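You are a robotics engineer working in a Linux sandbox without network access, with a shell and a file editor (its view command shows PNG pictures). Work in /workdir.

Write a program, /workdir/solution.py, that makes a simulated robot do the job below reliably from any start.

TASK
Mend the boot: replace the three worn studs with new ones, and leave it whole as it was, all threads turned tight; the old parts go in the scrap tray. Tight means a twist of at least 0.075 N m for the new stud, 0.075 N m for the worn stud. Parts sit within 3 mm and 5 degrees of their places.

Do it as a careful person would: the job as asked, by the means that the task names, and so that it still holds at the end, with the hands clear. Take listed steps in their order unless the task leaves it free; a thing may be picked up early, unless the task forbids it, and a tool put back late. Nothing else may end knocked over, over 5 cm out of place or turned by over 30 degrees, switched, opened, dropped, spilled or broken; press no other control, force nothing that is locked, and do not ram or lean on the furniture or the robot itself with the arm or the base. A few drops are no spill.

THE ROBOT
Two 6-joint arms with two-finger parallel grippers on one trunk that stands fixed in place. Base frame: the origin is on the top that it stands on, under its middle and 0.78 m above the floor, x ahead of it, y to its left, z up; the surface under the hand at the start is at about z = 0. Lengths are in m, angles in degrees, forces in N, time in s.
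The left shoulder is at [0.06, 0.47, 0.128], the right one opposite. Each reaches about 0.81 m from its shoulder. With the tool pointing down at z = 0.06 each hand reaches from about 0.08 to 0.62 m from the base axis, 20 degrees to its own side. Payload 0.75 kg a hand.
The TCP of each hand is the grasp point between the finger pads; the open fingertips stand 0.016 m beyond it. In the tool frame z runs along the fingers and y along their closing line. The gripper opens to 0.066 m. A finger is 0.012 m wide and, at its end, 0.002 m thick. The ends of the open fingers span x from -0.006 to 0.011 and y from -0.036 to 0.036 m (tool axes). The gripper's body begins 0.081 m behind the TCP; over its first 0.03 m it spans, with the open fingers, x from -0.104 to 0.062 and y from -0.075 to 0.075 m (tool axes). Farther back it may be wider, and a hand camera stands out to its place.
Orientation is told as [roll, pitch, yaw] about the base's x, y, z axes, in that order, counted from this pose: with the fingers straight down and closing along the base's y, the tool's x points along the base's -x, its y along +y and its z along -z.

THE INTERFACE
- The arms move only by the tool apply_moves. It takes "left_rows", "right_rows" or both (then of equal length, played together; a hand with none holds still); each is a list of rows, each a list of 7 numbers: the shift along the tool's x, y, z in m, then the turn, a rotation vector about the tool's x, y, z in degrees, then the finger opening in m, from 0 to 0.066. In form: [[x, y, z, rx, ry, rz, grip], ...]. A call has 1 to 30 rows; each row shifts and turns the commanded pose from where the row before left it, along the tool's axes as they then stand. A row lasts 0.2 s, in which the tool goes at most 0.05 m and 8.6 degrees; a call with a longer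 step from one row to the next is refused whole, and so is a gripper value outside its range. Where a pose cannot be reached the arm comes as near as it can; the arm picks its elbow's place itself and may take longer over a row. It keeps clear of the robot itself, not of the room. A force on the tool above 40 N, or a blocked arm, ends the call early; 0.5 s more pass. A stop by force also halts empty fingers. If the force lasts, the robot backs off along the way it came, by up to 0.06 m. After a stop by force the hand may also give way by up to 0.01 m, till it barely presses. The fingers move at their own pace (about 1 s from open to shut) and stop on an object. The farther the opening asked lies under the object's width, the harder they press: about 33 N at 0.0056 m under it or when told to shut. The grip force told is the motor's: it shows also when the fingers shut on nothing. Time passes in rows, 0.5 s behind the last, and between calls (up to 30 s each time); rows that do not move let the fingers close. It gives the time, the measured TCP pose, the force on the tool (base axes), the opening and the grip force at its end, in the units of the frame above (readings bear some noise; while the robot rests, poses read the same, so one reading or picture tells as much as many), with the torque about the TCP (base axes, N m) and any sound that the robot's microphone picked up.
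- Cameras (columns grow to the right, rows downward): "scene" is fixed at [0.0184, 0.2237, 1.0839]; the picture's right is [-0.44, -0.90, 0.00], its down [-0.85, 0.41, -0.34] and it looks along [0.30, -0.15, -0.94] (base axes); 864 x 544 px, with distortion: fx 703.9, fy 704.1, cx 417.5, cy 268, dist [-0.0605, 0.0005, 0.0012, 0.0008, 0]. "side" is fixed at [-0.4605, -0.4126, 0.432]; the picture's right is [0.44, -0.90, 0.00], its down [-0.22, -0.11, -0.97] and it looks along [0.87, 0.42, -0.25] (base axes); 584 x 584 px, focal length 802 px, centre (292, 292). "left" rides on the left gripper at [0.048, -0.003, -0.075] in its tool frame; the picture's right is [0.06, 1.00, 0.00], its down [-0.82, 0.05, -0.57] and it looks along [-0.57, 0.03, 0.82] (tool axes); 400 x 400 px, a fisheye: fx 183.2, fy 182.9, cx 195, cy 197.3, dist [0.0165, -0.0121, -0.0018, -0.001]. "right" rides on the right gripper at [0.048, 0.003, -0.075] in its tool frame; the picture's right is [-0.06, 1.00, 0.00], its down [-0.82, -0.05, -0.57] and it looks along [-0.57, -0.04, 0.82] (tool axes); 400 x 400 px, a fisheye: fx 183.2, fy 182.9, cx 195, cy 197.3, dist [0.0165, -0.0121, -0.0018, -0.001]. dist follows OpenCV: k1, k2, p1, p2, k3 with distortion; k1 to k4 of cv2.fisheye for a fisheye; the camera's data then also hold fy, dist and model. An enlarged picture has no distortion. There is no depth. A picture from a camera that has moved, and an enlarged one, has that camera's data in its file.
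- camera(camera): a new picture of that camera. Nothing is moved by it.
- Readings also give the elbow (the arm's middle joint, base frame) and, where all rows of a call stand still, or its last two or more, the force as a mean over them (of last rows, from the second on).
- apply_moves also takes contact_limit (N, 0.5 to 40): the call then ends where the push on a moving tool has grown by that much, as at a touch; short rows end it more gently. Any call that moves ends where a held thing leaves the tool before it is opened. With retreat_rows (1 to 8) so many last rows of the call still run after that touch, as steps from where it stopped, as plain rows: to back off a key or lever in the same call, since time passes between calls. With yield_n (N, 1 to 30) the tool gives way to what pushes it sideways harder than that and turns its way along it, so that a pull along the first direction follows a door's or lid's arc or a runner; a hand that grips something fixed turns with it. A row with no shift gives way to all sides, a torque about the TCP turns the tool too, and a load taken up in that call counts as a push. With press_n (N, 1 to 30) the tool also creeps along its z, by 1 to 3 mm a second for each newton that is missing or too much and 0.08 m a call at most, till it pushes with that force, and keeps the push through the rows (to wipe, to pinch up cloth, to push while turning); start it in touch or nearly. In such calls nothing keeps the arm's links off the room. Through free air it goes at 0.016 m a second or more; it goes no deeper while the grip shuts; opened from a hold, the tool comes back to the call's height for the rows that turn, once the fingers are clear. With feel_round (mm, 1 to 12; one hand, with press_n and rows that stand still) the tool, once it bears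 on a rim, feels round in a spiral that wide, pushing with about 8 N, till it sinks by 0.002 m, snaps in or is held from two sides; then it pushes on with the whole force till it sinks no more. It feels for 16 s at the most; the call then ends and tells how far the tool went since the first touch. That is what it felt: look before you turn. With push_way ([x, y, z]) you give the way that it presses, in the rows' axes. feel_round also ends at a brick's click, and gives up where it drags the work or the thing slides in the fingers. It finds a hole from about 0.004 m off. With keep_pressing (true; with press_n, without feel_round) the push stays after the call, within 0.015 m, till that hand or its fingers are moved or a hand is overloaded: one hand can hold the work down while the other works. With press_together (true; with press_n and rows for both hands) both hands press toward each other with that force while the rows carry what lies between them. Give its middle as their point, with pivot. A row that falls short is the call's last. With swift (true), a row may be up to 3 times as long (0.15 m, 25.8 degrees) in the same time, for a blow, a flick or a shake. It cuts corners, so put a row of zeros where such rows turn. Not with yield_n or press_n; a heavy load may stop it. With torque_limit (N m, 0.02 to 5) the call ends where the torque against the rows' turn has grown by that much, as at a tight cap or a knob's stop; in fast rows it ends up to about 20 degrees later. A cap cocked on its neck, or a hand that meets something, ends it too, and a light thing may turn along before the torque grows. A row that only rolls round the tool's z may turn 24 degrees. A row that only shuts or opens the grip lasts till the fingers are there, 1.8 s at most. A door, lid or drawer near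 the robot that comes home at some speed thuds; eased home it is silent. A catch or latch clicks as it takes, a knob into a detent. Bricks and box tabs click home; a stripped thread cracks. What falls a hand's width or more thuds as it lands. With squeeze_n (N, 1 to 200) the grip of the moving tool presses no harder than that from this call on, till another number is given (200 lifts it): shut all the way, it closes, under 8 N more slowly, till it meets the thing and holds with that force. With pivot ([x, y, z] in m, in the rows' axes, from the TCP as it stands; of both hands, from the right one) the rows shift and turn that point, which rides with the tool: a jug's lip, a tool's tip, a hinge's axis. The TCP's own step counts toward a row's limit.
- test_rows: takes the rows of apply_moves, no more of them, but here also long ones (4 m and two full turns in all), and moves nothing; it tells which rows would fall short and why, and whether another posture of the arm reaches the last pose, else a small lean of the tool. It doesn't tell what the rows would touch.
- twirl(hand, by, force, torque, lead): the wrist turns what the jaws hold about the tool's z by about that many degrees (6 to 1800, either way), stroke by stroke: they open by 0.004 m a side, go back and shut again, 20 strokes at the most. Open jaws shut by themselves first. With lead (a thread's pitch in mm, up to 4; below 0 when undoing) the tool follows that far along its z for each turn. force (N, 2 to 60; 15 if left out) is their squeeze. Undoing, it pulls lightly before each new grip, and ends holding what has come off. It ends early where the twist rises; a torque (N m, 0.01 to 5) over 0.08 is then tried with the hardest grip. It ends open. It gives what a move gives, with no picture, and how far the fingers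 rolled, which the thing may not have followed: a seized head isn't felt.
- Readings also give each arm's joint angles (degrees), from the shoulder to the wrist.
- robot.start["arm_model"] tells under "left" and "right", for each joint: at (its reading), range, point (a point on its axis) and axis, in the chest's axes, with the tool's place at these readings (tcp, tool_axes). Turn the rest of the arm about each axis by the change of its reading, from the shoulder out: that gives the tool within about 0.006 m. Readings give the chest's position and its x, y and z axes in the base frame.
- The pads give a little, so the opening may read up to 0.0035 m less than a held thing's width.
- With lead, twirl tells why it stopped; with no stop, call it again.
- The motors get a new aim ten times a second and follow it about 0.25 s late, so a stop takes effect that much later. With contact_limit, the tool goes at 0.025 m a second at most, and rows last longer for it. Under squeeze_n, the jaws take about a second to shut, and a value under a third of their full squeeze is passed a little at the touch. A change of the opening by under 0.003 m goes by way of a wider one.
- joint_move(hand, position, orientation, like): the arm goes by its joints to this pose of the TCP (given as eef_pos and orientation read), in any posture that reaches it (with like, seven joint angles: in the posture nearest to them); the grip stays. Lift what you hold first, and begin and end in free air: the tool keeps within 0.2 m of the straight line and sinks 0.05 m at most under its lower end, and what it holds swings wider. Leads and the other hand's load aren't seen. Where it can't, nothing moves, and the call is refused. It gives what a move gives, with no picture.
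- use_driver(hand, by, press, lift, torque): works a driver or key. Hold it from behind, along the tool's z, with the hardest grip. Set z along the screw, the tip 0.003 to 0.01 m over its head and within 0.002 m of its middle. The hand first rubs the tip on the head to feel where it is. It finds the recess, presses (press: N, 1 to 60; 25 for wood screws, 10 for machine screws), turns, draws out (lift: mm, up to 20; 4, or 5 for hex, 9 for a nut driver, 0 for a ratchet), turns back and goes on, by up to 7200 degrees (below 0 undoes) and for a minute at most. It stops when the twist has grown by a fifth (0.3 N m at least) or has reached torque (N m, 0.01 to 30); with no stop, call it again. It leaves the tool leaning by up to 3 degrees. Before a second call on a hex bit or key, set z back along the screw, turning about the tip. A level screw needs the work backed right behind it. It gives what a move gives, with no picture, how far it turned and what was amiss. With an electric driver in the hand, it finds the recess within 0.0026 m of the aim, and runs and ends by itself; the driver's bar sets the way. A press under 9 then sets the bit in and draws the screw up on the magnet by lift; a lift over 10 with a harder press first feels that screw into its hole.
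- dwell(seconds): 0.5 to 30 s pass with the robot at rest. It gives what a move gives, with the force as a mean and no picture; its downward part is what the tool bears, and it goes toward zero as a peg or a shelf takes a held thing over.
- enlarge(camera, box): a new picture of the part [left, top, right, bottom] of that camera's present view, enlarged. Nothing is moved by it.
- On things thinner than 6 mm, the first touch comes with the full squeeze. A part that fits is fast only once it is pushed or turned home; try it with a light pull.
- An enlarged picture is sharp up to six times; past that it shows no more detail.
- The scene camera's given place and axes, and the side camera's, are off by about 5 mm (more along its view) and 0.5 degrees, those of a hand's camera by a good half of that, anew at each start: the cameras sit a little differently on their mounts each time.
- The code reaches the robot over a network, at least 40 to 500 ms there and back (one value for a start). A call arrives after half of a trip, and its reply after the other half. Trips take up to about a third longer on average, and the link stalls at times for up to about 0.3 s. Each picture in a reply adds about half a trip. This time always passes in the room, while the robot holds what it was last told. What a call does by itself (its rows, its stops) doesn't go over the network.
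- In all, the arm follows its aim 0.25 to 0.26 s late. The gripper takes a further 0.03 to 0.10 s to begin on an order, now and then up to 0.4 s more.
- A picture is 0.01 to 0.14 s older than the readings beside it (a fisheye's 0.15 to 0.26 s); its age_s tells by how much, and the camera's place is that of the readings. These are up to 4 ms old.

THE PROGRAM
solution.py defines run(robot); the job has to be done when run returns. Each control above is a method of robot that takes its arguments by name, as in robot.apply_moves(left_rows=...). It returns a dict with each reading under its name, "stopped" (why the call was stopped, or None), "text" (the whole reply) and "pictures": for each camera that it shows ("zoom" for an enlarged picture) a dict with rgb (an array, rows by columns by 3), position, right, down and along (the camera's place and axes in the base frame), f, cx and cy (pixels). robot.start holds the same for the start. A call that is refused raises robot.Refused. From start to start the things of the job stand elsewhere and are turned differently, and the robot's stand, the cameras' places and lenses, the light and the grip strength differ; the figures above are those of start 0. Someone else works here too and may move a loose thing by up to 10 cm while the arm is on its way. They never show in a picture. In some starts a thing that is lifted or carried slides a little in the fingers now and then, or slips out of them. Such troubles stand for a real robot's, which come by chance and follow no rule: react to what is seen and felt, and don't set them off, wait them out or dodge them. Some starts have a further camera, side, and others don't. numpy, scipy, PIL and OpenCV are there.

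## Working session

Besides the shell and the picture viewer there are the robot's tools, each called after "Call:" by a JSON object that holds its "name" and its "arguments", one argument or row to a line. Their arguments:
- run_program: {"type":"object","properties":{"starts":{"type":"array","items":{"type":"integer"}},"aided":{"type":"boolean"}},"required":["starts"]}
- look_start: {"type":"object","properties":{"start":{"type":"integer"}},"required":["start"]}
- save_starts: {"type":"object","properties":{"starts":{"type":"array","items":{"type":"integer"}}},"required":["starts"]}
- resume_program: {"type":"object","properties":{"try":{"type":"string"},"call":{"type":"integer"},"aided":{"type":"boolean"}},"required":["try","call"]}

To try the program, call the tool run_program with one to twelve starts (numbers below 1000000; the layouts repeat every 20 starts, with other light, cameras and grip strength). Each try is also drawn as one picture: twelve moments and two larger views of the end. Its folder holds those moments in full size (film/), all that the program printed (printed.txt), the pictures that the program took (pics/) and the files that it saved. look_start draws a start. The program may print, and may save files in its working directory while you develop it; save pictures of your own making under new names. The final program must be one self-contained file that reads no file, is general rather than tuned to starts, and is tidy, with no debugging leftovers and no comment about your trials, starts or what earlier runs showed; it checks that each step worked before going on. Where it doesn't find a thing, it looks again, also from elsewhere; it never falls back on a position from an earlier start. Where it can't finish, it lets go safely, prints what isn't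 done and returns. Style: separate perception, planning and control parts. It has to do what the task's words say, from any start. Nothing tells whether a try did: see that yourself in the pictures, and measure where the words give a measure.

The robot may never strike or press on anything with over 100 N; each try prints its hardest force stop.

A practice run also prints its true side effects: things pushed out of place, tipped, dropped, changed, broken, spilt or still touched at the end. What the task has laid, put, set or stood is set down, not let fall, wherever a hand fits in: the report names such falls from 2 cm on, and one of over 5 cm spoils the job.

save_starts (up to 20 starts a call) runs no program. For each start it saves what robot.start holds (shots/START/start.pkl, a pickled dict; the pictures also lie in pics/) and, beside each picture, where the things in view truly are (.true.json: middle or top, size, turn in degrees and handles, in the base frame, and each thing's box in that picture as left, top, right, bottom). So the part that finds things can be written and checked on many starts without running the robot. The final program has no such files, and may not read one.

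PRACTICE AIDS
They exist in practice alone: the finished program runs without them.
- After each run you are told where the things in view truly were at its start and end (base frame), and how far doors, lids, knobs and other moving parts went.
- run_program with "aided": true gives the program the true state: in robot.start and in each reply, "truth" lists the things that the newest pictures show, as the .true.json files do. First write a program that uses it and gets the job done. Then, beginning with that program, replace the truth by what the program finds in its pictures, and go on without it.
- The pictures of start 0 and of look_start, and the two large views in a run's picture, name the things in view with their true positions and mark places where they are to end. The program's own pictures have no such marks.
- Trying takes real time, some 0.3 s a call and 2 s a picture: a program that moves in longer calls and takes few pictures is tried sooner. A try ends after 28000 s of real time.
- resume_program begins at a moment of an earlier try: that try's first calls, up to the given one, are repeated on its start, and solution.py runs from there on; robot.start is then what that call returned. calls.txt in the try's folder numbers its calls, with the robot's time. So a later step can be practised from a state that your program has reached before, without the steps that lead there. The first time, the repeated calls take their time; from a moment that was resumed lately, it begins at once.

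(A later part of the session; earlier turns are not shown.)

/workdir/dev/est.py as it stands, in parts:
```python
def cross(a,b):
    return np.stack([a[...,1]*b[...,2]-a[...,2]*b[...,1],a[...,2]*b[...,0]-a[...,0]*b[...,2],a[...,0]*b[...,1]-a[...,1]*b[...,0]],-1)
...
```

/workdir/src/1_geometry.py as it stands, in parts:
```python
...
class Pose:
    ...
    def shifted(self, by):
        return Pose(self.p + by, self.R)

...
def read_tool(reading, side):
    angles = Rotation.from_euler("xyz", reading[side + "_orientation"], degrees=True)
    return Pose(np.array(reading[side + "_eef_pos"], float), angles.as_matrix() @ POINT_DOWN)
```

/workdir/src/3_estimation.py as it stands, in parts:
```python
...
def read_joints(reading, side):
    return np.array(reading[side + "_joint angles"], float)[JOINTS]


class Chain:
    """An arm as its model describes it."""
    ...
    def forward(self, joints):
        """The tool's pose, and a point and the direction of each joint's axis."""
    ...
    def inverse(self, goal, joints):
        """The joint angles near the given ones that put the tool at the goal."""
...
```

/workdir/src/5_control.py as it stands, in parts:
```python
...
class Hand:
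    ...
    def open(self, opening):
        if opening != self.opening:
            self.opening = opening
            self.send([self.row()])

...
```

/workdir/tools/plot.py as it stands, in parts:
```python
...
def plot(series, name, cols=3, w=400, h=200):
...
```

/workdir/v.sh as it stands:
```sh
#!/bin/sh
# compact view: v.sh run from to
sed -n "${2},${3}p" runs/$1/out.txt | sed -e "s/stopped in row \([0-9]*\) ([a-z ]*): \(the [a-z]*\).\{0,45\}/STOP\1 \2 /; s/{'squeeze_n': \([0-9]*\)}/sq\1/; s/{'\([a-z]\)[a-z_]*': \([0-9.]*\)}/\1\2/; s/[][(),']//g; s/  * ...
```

Call:
{"name": "run_program", "arguments": {
  "starts": [0],
  "aided": true
}}

```text
start 0: the program ran to its end; ended at 136 s after 129 calls; force stops 0; side effects: none; picture: runs/015_start0/film.png
truly, at the start (base frame, m): new stud middle [0.405, 0.035, 0.148], turned 180.0 degrees; new stud middle [0.255, 0.09, 0.032], turned 180.0 degrees; new stud middle [0.255, 0.043, 0.032], turned 180.0 degrees; new stud middle [0.35, -0.091, 0.148], turned 180.0 degrees; new stud middle [0.412, -0.151, 0.148], turned 180.0 degrees; new stud middle [0.255, -0.004, 0.032], turned 180.0 degrees; worn stud middle [0.36, 0.035, 0.145], turned 180.0 degrees; worn stud middle [0.414, -0.091, 0.145], turned 180.0 degrees; worn stud middle [0.352, -0.151, 0.145], turned 180.0 degrees; scrap tray top [0.268, -0.19, 0.016], turned 180.0 degrees; black football boot middle [0.383, -0.071, 0.078], turned 180.0 degrees; scrap tray middle [0.268, -0.19, 0.023], turned 180.0 degrees; iron last middle [0.33, -0.07, 0.051], turned 180.0 degrees; microfibre cloth middle [0.37, 0.57, 0.006]; sponge middle [0.29, 0.3, 0.016]; nail brush middle [0.45, 0.3, 0.017], turned 10.0 degrees
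truly, at the end (base frame, m): new stud middle [0.405, 0.035, 0.148], turned 180.0 degrees; new stud middle [0.255, 0.09, 0.032], turned 180.0 degrees; new stud middle [0.255, 0.043, 0.032], turned 180.0 degrees; new stud middle [0.35, -0.091, 0.148], turned 180.0 degrees; new stud middle [0.412, -0.151, 0.148], turned 180.0 degrees; new stud middle [0.255, -0.004, 0.032], turned 180.0 degrees; worn stud middle [0.36, 0.035, 0.145], turned 180.0 degrees; worn stud middle [0.414, -0.091, 0.145], turned 180.0 degrees; worn stud middle [0.352, -0.151, 0.145], turned 180.0 degrees; scrap tray top [0.268, -0.19, 0.016], turned 180.0 degrees; black football boot middle [0.383, -0.071, 0.078], turned 180.0 degrees; scrap tray middle [0.268, -0.19, 0.023], turned 180.0 degrees; iron last middle [0.33, -0.07, 0.051], turned 180.0 degrees; spray bottle trigger middle [0.616, 0.262, 0.225], turned to -0.0 degrees (shut 0.0, open 20.0); sponge middle [0.29, 0.3, 0.016]; nail brush middle [0.45, 0.3, 0.017], turned 10.0 degrees
truly, parts that move: spray bottle trigger turns from 0 (shut) to 20 (open) degrees: -0 at the start, -0 to -0 on the way, -0 at the end
```

```bash
cd /workdir && python3 - <<'E'
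import pickle,numpy as np,sys
sys.path.insert(0,'/workdir/tools'); from plot import plot
sys.path.insert(0,'/workdir'); import solution as m
L=pickle.load(open('/workdir/runs/015_start0/d.pkl','rb'))
S=[]
for h in ('left','right'):
    P=np.array([m.read_tool(r,h).p for _,_,r in L])*1e3; R=m.read_tool(L[0][2],h).R
    C=np.cumsum([np.sum(np.array(rows).reshape(-1,7)[:,:3],0) for _,rows,_ in L],0)*1e3
    Q=(P-P[:25].mean(0))@R; F=np.array([r[h+'_contact_force'] for _,_,r in L])@R
    for j in range(3): S.append((h+' '+'xyz'[j]+' err',[Q[:,j]-C[:,j],C[:,j]/4]))
    for j in range(3): S.append((h+' F'+'xyz'[j],[F[:,j]]))
    print(h,L[0][2][h+'_joint angles'])
plot(S,'/workdir/pics/j.png',3,480,200)
print(L[30][2]['text'][:1500]); print(L[30][2].keys())
E
```

```text
left [51.9, 29.2, 0.0, 45.1, -0.6, 106.5, -0.1]
right [46.0, 11.6, 0.0, 71.2, 0.1, 97.0, 0.0]
t: 34.9
left_eef_pos: [0.3614, 0.089, 0.2416]
left_orientation: [0.6, 0.8, -51.8]
left_contact_force: [-1.0, 1.5, -0.9]
left_mean force: [-1.33, 1.7, -0.66]
left_ft_torque: [0.01, -0.02, 0.01]
left_grip_width: 0.0659
left_gripper_force: 0.0
left_joint angles: [51.9, 29.5, 0.0, 44.7, -0.7, 106.6, -0.1]
left_elbow: [0.1818, 0.3112, 0.3586]
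right_eef_pos: [0.3498, -0.1703, 0.2457]
right_orientation: [0.1, 0.0, 45.8]
right_contact_force: [-1.1, -1.7, 0.4]
right_mean force: [-0.3, -0.46, 0.09]
right_ft_torque: [-0.03, 0.01, -0.01]
right_grip_width: 0.0658
right_gripper_force: 0.1
right_joint angles: [45.9, 11.7, 0.0, 71.4, 0.1, 96.9, 0.0]
right_elbow: [0.1416, -0.3826, 0.4109]
left joints allow a turn about the tool's z of: [170.0, -170.0]
right joints allow a turn about the tool's z of: [170.0, -170.0]
chest position: [0.0, -0.0, 0.1279]
chest axes: [[1.0, 0.0, 0.0], [0.0, 1.0, 0.0], [0.0, 0.0, 1.0]]
dict_keys(['stopped', 'text', 't', 'left_eef_pos', 'left_orientation', 'left_contact_force', 'left_mean force', 'left_ft_torque', 'left_grip_width', 'left_gripper_force', 'left_joint angles', 'left_elbow', 'right_eef_pos', 'right_orientation', 'right_contact_force', 'right_mean force', 'right_ft_torque', 'right_grip_width', 'right_gripper_force', 'right_joint angles', 'right_elbow', "left joints allow a turn about the tool's z of", "right joints allow a turn about the tool's z of", 'chest position', 'chest axes', 'truth'])
```

View /workdir/pics/j.png

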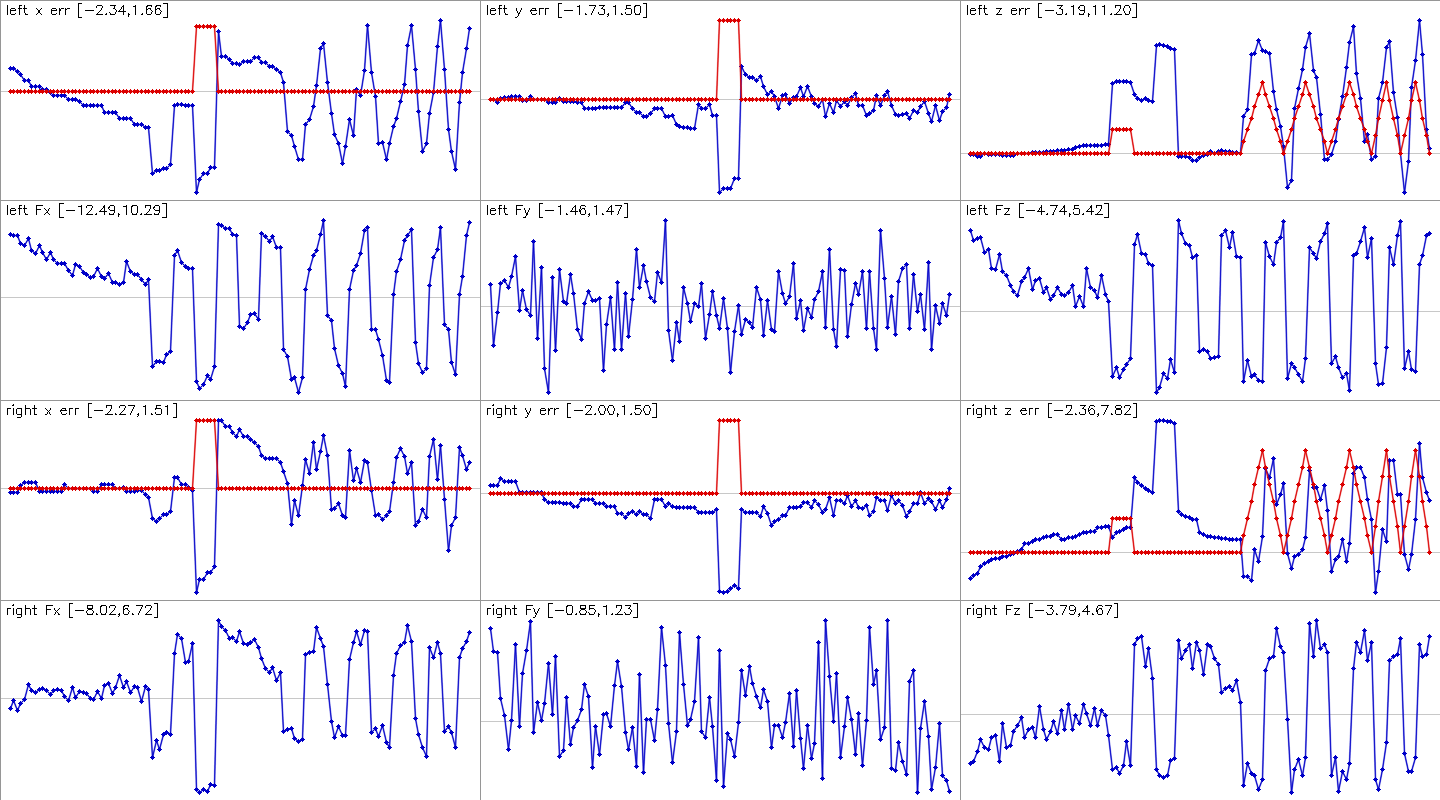

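```bash
cd /workdir && cat > dev/a1.py <<'E'
import pickle,numpy as np,sys
sys.path.insert(0,'/workdir/tools'); from plot import plot
sys.path.insert(0,'/workdir'); import solution as m
L=pickle.load(open('/workdir/runs/015_start0/d.pkl','rb')); st=pickle.load(open('/workdir/shots/0/start.pkl','rb'))
S=[]
for h in ('left','right'):
    ch=m.Chain(st,h); Q=np.array([m.read_joints(r,h) for _,_,r in L]); 
    Qf=np.array([ch.inverse(m.read_tool(r,h),q) for (_,_,r),q in zip(L,Q)])
    T0=m.read_tool(L[38][2],h); C=np.cumsum([np.sum(np.array(rows).reshape(-1,7)[:,:3],0) for _,rows,_ in L],0)
    QC=np.array([ch.inverse(T0@m.Pose(c,np.eye(3)),Q[0]) for c in C]); tau=[]
    for (_,_,r),q in zip(L,Q):
        T,P,A=ch.forward(q); J=np.vstack([np.cross(A,T.p-P).T,A.T]); tau.append(J.T@np.r_[r[h+'_contact_force'],r[h+'_ft_torque']])
    tau=np.array(tau)
    for j in (1,2,4): S.append((h+' q%d cmd/read'%j,[QC[30:,j]-QC[0,j],Qf[30:,j]-QC[0,j]]))
    for j in (1,2,4): S.append((h+' cmd-read, tau%d'%j,[QC[30:,j]-Qf[30:,j],-tau[30:,j]/(1,4,4,1,.65)[j]]))
plot(S,'/workdir/pics/j.png',3,480,200)
E
python3 dev/a1.py
```

```text
(no output)
```

View /workdir/pics/j.png

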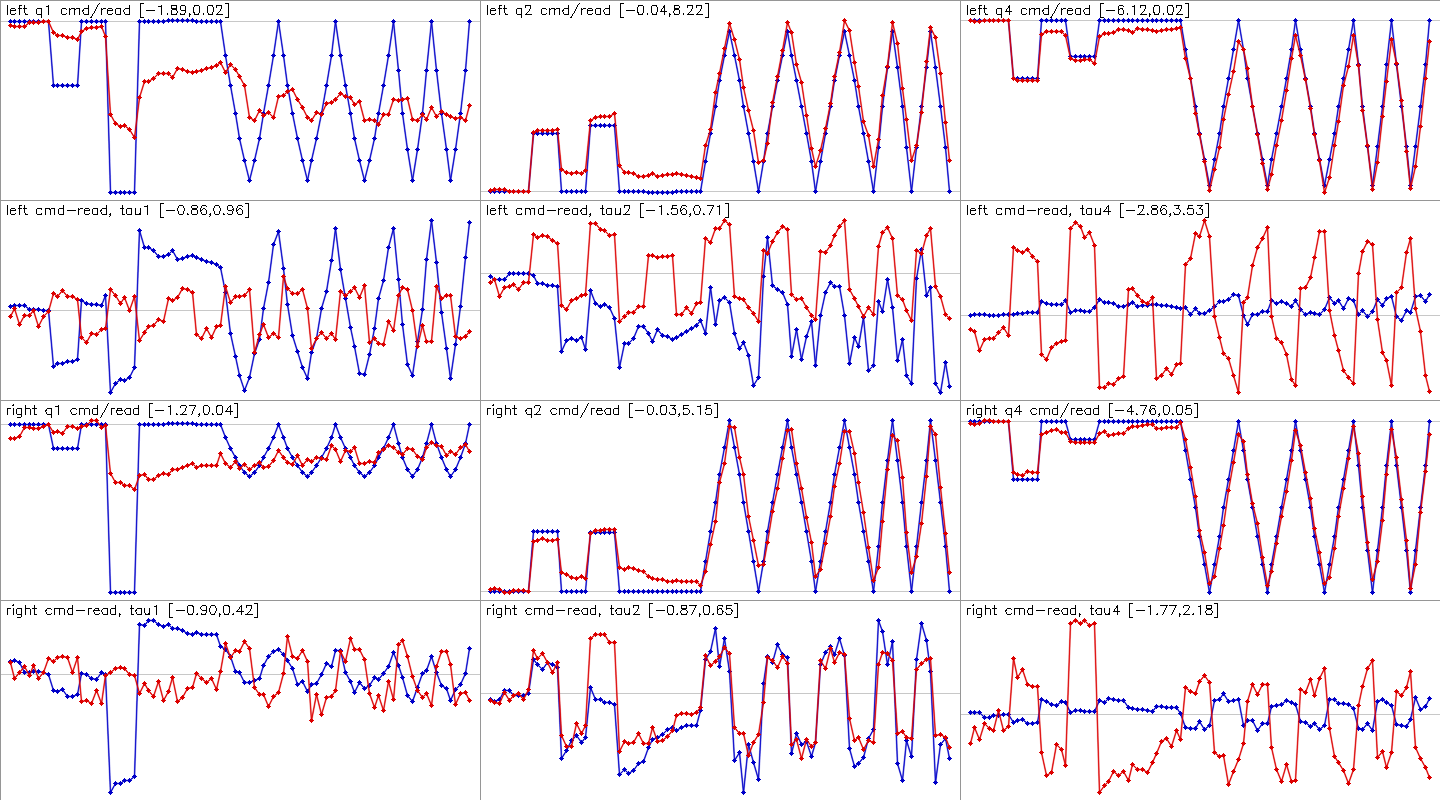

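```bash
cd /workdir && python3 - <<'E'
s=open('dev/a1.py').read()
s=s.replace("J=np.vstack([np.cross(A,T.p-P).T,A.T]); tau.append(J.T@np.r_[r[h+'_contact_force'],r[h+'_ft_torque']])","tau.append(np.cross(A,P[4]-P)@np.array(r[h+'_contact_force']))")
s=s.replace("    for j in (1,2,4): S.append((h+' q%d cmd/read'%j,[QC[30:,j]-QC[0,j],Qf[30:,j]-QC[0,j]]))\n","")
s=s.replace("for j in (1,2,4): S.append((h+' cmd-read, tau%d'%j,[QC[30:,j]-Qf[30:,j],-tau[30:,j]/(1,4,4,1,.65)[j]]))","""for j in (0,1,2): S.append((h+' cmd-read, tau%d'%j,[QC[:,j]-Qf[:,j],-tau[:,j]/(1,4,4,1,.65)[j]]))
    Tq=np.array([r[h+'_ft_torque'] for _,_,r in L])@T0.R; F=np.array([r[h+'_contact_force'] for _,_,r in L])@T0.R
    S.append((h+' Ty vs Fx',[(F[:,0],Tq[:,1],0)])); S.append((h+' Tx vs Fy',[(F[:,1],Tq[:,0],0)])); S.append((h+' q4 cmd-read',[QC[:,4]-Qf[:,4],QC[:,3]-Qf[:,3]]))""")
open('dev/a1.py','w').write(s)
E
python3 dev/a1.py
```

```text
(no output)
```

View /workdir/pics/j.png

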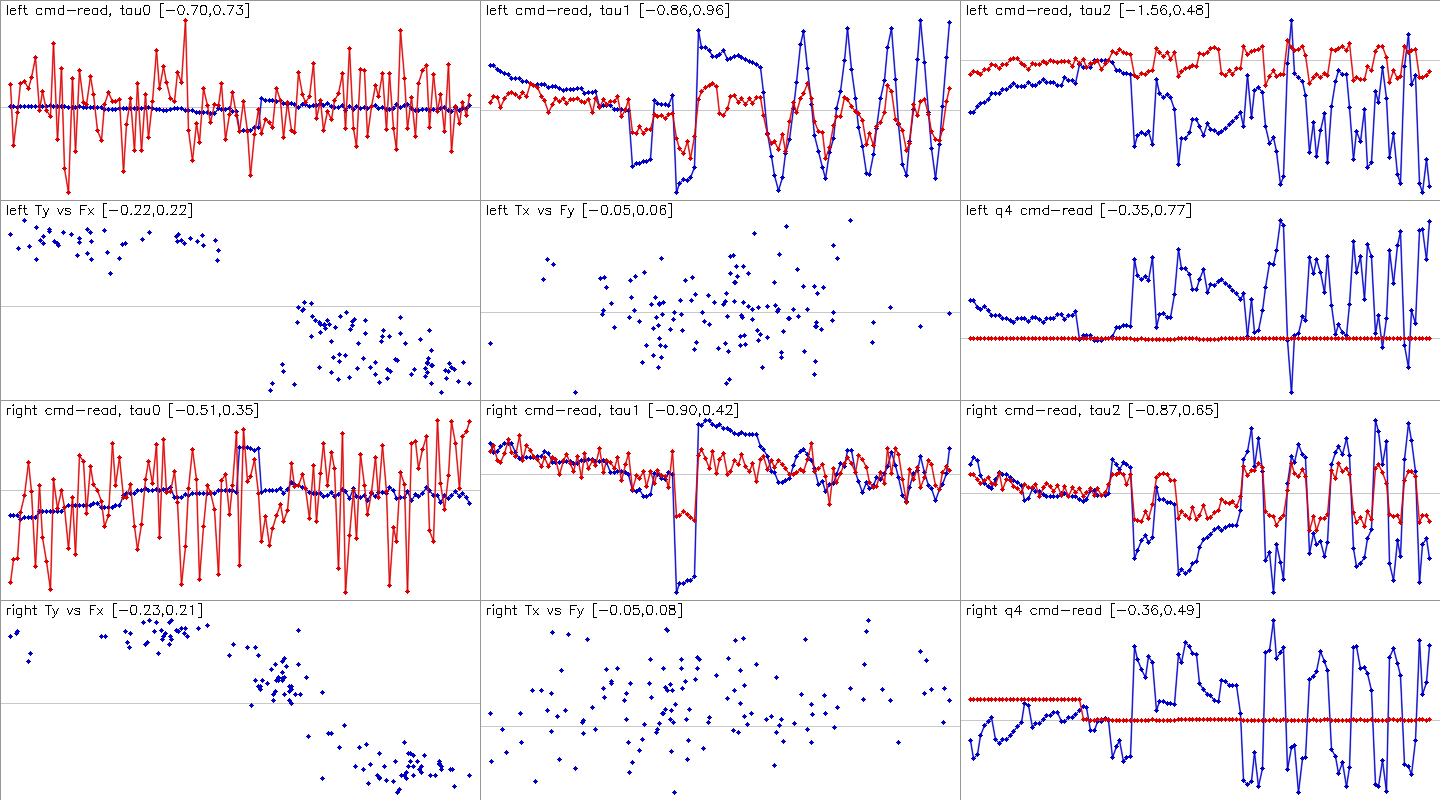

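```bash
cd /workdir && cat > dev/a2.py <<'E'
import pickle,numpy as np,sys
sys.path.insert(0,'/workdir/tools'); from plot import plot
sys.path.insert(0,'/workdir'); import solution as m
np.set_printoptions(precision=3)
L=pickle.load(open('/workdir/runs/015_start0/d.pkl','rb')); st=pickle.load(open('/workdir/shots/0/start.pkl','rb'))
S=[]
for h in ('left','right'):
    ch=m.Chain(st,h); Q=np.array([m.read_joints(r,h) for _,_,r in L])
    off=ch.forward(Q[0])[0].p-m.read_tool(L[0][2],h).p
    T0=m.read_tool(L[38][2],h); C=np.cumsum([np.sum(np.array(rows).reshape(-1,7)[:,:3],0) for _,rows,_ in L],0)
    QC=np.array([ch.inverse((T0@m.Pose(c,np.eye(3))).shifted(off),Q[0]) for c in C]); tau=[]
    for (_,_,r),q in zip(L,Q):
        T,P,A=ch.forward(q); J=np.cross(A,T.p-P); t=J@np.array(r[h+'_contact_force'])
        n=np.linalg.svd(J[[1,2,4]].T)[2][-1]; t[[1,2,4]]-=n*t[4]/n[2]; tau.append(t)
    tau=np.array(tau); lead=QC-Q
    F=np.array([r[h+'_contact_force'] for _,_,r in L])@T0.R; Tq=np.array([r[h+'_ft_torque'] for _,_,r in L])@T0.R
    print(h,'n',n/n[2],'J',(J[[1,2,4]]@T0.R)[:,[0,2]].ravel())
    # noise-free combinations: remove the radial self-motion of the aim
    g=(ch.inverse((T0@m.Pose(np.array([.001,0,0]),np.eye(3))).shifted(off),Q[0])-QC[0]); print('per mm radial',g)
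    g=g/g[2]
    y=lead[:,1]-g[1]*lead[:,2]; X=np.c_[F[:,0],F[:,2],Tq[:,1],np.ones(len(F))]; c=np.linalg.lstsq(X,y,rcond=None)[0]; print(' fit',c,(y-X@c).std(),y.std())
    y4=lead[:,4]-g[4]*lead[:,2]; c=np.linalg.lstsq(X,y4,rcond=None)[0]; print(' fit4',c,(y4-X@c).std(),y4.std())
    for j in (1,2): S.append((h+' lead, tau%d'%j,[lead[:,j],-tau[:,j]/(1,4.6,4)[j]]))
    S.append((h+' comb',[y,-tau[:,1]/4.6+g[1]*tau[:,2]/4]))
plot(S,'/workdir/pics/j.png',3,480,240)
E
python3 dev/a2.py
```

```text
left n [ 0.633 -1.058  1.   ] J [-0.121  0.482  0.117  0.289  0.2    0.001]
per mm radial [ 0.    -0.322  0.54   0.001 -0.218  0.003]
 fit [ 0.149 -0.118  3.058 -0.221] 0.12974388052197117 0.41759047706787916
 fit4 [ 0.001 -0.014 -0.489  0.025] 0.05363857667658187 0.06428589027876966
right n [ 0.574 -0.802  1.   ] J [-0.117  0.416  0.165  0.298  0.2    0.   ]
per mm radial [ 0.    -0.214  0.299 -0.    -0.085 -0.   ]
 fit [ 0.15  -0.108  2.653 -0.077] 0.1491754226827548 0.31376110127376744
 fit4 [-0.009  0.005 -0.77  -0.026] 0.05482368741433056 0.11107639527376285
```

View /workdir/pics/j.png

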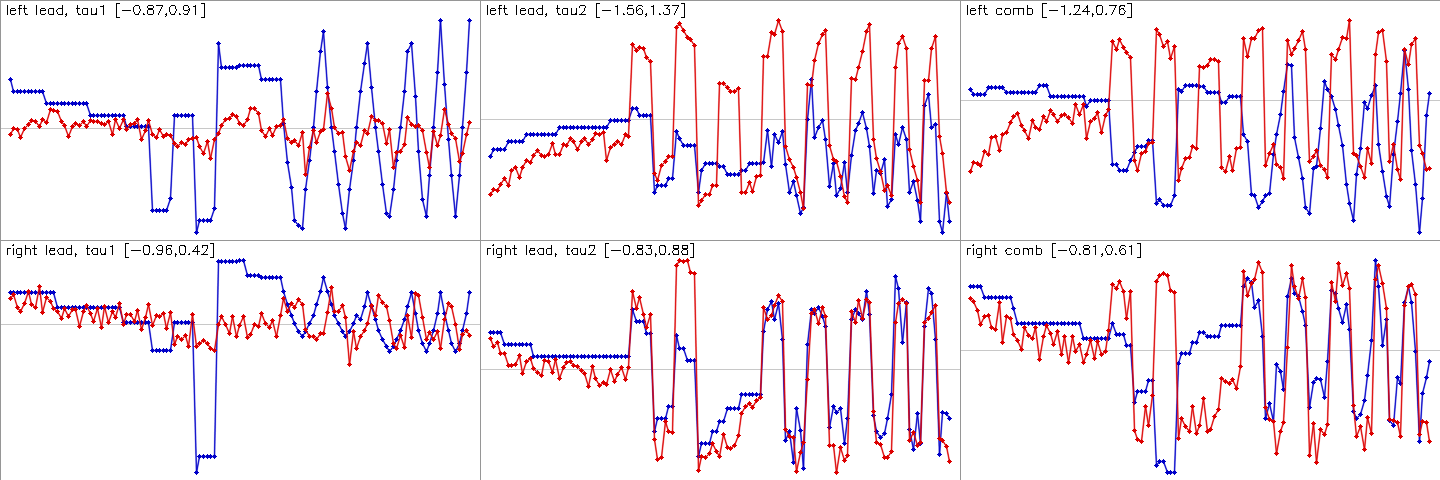

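```bash
cd /workdir && grep -B12 "tight" runs/014_start0/out.txt | tail -13 > /tmp/a; grep -B14 "tight" runs/014_start1/out.txt >> /tmp/a; mkdir -p runs/tmp; cp /tmp/a runs/tmp/out.txt; sh v.sh tmp 1 40 | cut -c1-120; rm -r runs/tmp; grep -n -E "held|p5|press" runs/014_start0/out.txt | sed -n 9,11p | cut -c1-100; sh v.sh 014_start0 236 252; sh v.sh 014_start0 334 352
```

```text
 #336 t525 r n1 411.5 -84.5 151. L0.3 w-122 el48 g27.0 F 2.5 2.5 1.5 Tz 0.02 
 #337 t526 r n1 411.5 -84.5 150.9 L0.3 w-122 el48 g27.0 F 1.8 2.6 1.7 Tz 0.04 
 settle 0 -0.5 -1.1 -1.1 0
 #338 t527 r n1 sq20 411.2 -85.5 150.8 L0.6 w-122 el48 g15.7 F -7.1 -8.3 0.4 Tz -0.02 new 0.412 -0.093 0.148 -11.0 0 
 #339 t530 r n31 t0.05 410.7 -85.9 150.5 L0.7 w-45 el48 g15.7 F -1.8 -2.1 -0.8 Tz -0.13 STOP11 the torque -0.093 0.148 -
 done 2.15e+03
 #340 t532 r n1 sq200 410.7 -85.9 150.6 L0.8 w-46 el48 g15.6 F -1.3 -2.9 -1.8 Tz -0.10 new 0.412 -0.093 0.148 -88.0 0 
 #341 t533 r n3 410.8 -85.9 150.5 L0.7 w-45 el48 g15.6 F 2.6 3. 3.1 Tz 0.14 new 0.413 -0.093 0.148 -88.0 0 
 #342 t534 r n3 410.7 -85.9 150.5 L0.7 w-42 el48 g15.6 F 0.2 -0.2 -1.2 Tz 0.13 new 0.412 -0.093 0.148 -91.0 0 
 #343 t535 r n3 410.7 -85.8 150.5 L0.7 w-40 el48 g15.6 F -1.9 -1.6 -2.3 Tz 0.13 new 0.412 -0.093 0.148 -93.0 0 
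 #344 t536 r n3 410.7 -85.8 150.5 L0.8 w-37 el48 g15.6 F 1.2 0.8 1. Tz 0.15 new 0.412 -0.093 0.148 -95.0 0 
 #345 t538 r n3 410.7 -85.8 150.5 L0.8 w-35 el48 g15.6 F -0.2 0.3 1.5 Tz 0.17 new 0.412 -0.093 0.148 -97.0 0 
 tight True 10.9
 #165 t292 l n1 357.4 133. 145.6 L0.8 w-122 el77 g26.8 F 3.3 -4. -0.6 Tz -0.01 
 #166 t293 l n1 357.5 133.1 145.9 L0.8 w-122 el77 g26.8 F 3.9 -3.7 -1.6 Tz 0.02 
 settle 0 -0.1 -0.1 -0.4 0
 #167 t295 l n1 sq20 357.5 133.1 146.1 L0.8 w-122 el77 g15.6 F 3.9 -3.9 0.5 Tz -0.00 new 0.36 0.135 0.148 -48.0 0 
 #168 t298 l n31 t0.05 357.6 133.1 146.1 L0.7 w-52 el78 g15.6 F 0.3 0.4 0.2 Tz -0.13 STOP10 the torque 0.135 0.148 -118.
 done 2.14e+03
 #169 t300 l n1 sq200 357.6 133.1 146.2 L0.7 w-53 el78 g15.6 F -0.3 0.4 0.1 Tz -0.04 new 0.36 0.135 0.148 -117.0 0 
 #170 t301 l n3 357.5 133.1 146.1 L0.8 w-51 el78 g15.6 F -0.7 -0.6 0.6 Tz 0.07 new 0.36 0.135 0.148 -119.0 0 
 #171 t302 l n3 357.6 133.1 146.2 L0.8 w-49 el77 g15.6 F -0.7 -0.3 -0.9 Tz 0.07 new 0.36 0.135 0.148 -121.0 0 
 #172 t304 l n3 357.6 133.1 146.2 L0.8 w-47 el77 g15.6 F -1. 1.1 0. Tz 0.13 new 0.36 0.135 0.148 -123.0 0 
 #173 t305 l n3 357.6 133.1 146.2 L0.7 w-44 el77 g15.6 F -0.3 -0.3 0.5 Tz 0.14 new 0.36 0.135 0.148 -125.0 0 
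 #174 t306 l n3 357.4 133.1 146.2 L0.8 w-41 el77 g15.6 F 0.7 0.4 0.3 Tz 0.14 new 0.36 0.135 0.148 -128.0 0 
 #175 t308 l n3 357.4 133.1 146.2 L0.8 w-39 el77 g15.6 F -0.4 0.3 0.1 Tz 0.11 new 0.36 0.135 0.148 -130.0 0 
 #176 t309 l n3 357.4 133.1 146.2 L0.8 w-37 el77 g15.6 F -0.4 0.3 -0.2 Tz 0.27 new 0.36 0.135 0.148 -131.0 0 
 tight True 15.4
324:    held 0.525 [-0.4 -0.1 23.4] [-0.2  0.3  0. ] guess [ 0.4 -0.5 22.5] [-0.1  0.1  0. ]
328:    held 0.589 [-0.7 -0.1 24.4] [ 0.3  1.8 -0. ] guess [-0.4 -0.1 23.4] [-0.2  0.3  0. ]
338:  #294 t446 r n4 {'press_n': 5} [411.9 -85.8 158.6] lean 1.2 w-116 el45 g15.4 F [7.  7.2 7. ] Tz
 settle 0 -0.4 -1.6 -0.8 0
 #203 t308 r n1 sq20 411.6 -80.2 151.9 L0.7 w150 el48 g15.7 F 2. 3. 1.9 Tz 0.04 worn 0.413 -0.092 0.146 136.0 0 
 #204 t312 r n14 412.8 -82.6 152.5 L0.5 w-149 el48 g15.7 F -2.5 -3.3 0.3 Tz 0.01 worn 0.413 -0.092 0.147 76.0 0 
 undone 616
 #205 t313 r n1 412.9 -82.3 152.5 L0.5 w-150 el48 g26.7 F -1. -0.9 -1.1 Tz -0.03 
 #206 t316 r n14 412.9 -81.4 153.5 L0.7 w150 el48 g26.7 F 5.3 5. 2.6 Tz 0.02 
 #207 t317 r n1 412.9 -81.6 148.9 L0.7 w150 el49 g26.7 F 5.8 8.3 2.4 Tz -0.00 
 #208 t318 r n1 412.1 -82.8 146.2 L0.2 w150 el49 g26.7 F 8.4 9.9 2.5 Tz -0.03 
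 #209 t319 r n1 412.2 -83.9 147.6 L0.3 w149 el49 g26.7 F 0.9 2.1 -3.5 Tz 0.01 
 settle 3 0.7 1.4 3.3 0.674
 #210 t320 r n1 sq20 410.8 -83.7 148.8 L0.2 w149 el49 g15.8 F -1.4 -0.6 -2.6 Tz -0.00 worn 0.413 -0.092 0.147 77.0 0 
 #211 t324 r n13 410.3 -83. 150.2 L0.2 w-149 el49 g15.8 F -6.3 -6.3 -9. Tz -0.00 worn 0.413 -0.092 0.147 16.0 0 
 undone 914
 #212 t324 r n1 413. -83.8 152.6 L0.6 w-150 el48 g26.9 F -1.2 -0.9 -3.3 Tz -0.03 
 #213 t328 r n14 413. -83.8 154.3 L0.7 w150 el48 g26.9 F 3.2 4.4 0.1 Tz -0.01 
 #214 t329 r n2 411.1 -82.3 149.5 L0.6 w151 el49 g26.9 F 7.9 8.9 3.5 Tz 0.01 
 #215 t330 r n1 410.9 -82.5 149.1 L0.6 w150 el49 g26.9 F 7.6 6.8 1.1 Tz -0.02 
 #291 t443 r n1 412.1 -85.2 163.4 L2.0 w-156 el41 g15.4 F 7.5 7.1 1.7 Tz 0.02 new 0.413 -0.094 0.159 -97.0 2 
 #292 t444 r n1 412.9 -86.1 163.7 L1.9 w-156 el41 g15.4 F 2.2 2.8 -1. Tz 0.04 new 0.414 -0.094 0.159 -98.0 1 
 settle 6 -0.3 1. 0.7 0.267
 #293 t445 r n12 c5 412.9 -86.3 160.7 L2.0 w-156 el42 g15.4 F 4.9 6.8 2.5 Tz 0.00 STOP3 the force 14 -0.094 0.156 -98.0 1 
 #294 t446 r n4 p5 411.9 -85.8 158.6 L1.2 w-116 el45 g15.4 F 7. 7.2 7. Tz -0.01 new 0.413 -0.093 0.153 -137.0 0 
 #295 t448 r n4 p5 411.5 -86.9 158.5 L1.1 w-76 el45 g15.4 F 1. 2.1 6.9 Tz 0.09 new 0.413 -0.093 0.153 -177.0 0 
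 #296 t449 r n4 p5 410.8 -87. 158.1 L0.9 w-36 el46 g15.4 F 0. 1.4 7. Tz 0.04 new 0.413 -0.093 0.153 143.0 0 
 #297 t451 r n4 p5 409.8 -86.5 158. L0.9 w4 el47 g15.9 F 2.4 3.7 12.4 Tz 0.03 new 0.413 -0.093 0.153 103.0 0 
 #298 t452 r n4 p5 409.7 -85.6 157.1 L0.5 w44 el48 g15.9 F 2.9 3.5 12.8 Tz 0.02 new 0.413 -0.093 0.153 63.0 0 
 #299 t454 r n4 p5 410. -85.3 156.3 L0.4 w85 el48 g16.0 F 2.8 5.1 13.8 Tz 0.04 new 0.413 -0.093 0.153 23.0 0 
 #300 t455 r n3 410. -85.2 156.3 L0.4 w85 el48 g15.8 F -4.9 -4.3 -1.2 Tz 0.04 new 0.413 -0.093 0.153 23.0 0 
 #301 t456 r n3 410.1 -85.1 156.4 L0.5 w85 el47 g15.8 F -5.4 -4.8 -5.7 Tz 0.04 new 0.413 -0.093 0.153 23.0 0 
 #302 t458 r n4 410.1 -85.1 156.5 L1.2 w85 el46 g15.7 F -7.4 -6.9 -10.5 Tz 0.01 new 0.413 -0.093 0.153 23.0 0 
 #303 t459 r n3 410.2 -84.9 158.2 L1.3 w85 el45 g15.7 F -4.3 -4.5 -14.8 Tz -0.00 new 0.413 -0.093 0.153 23.0 0 
 #304 t460 r n1 409.1 -86. 161.3 L1.6 w85 el44 g27.0 F -4. -3.1 -3.7 Tz -0.01 
 #305 t463 r n11 411.1 -86.8 163.3 L1.3 w-155 el44 g27.0 F 4.6 6.1 3.6 Tz -0.00 
 #306 t464 r n2 410.8 -83.3 156.2 L0.9 w-155 el45 g27.0 F 6.9 8.5 3.1 Tz 0.04 
 #307 t464 r n1 410.6 -84.8 153.6 L1.1 w-154 el46 g27.0 F 8.8 10.2 1.7 Tz 0.01 
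 settle 2 -0.4 -0.1 1.2 0.373
```

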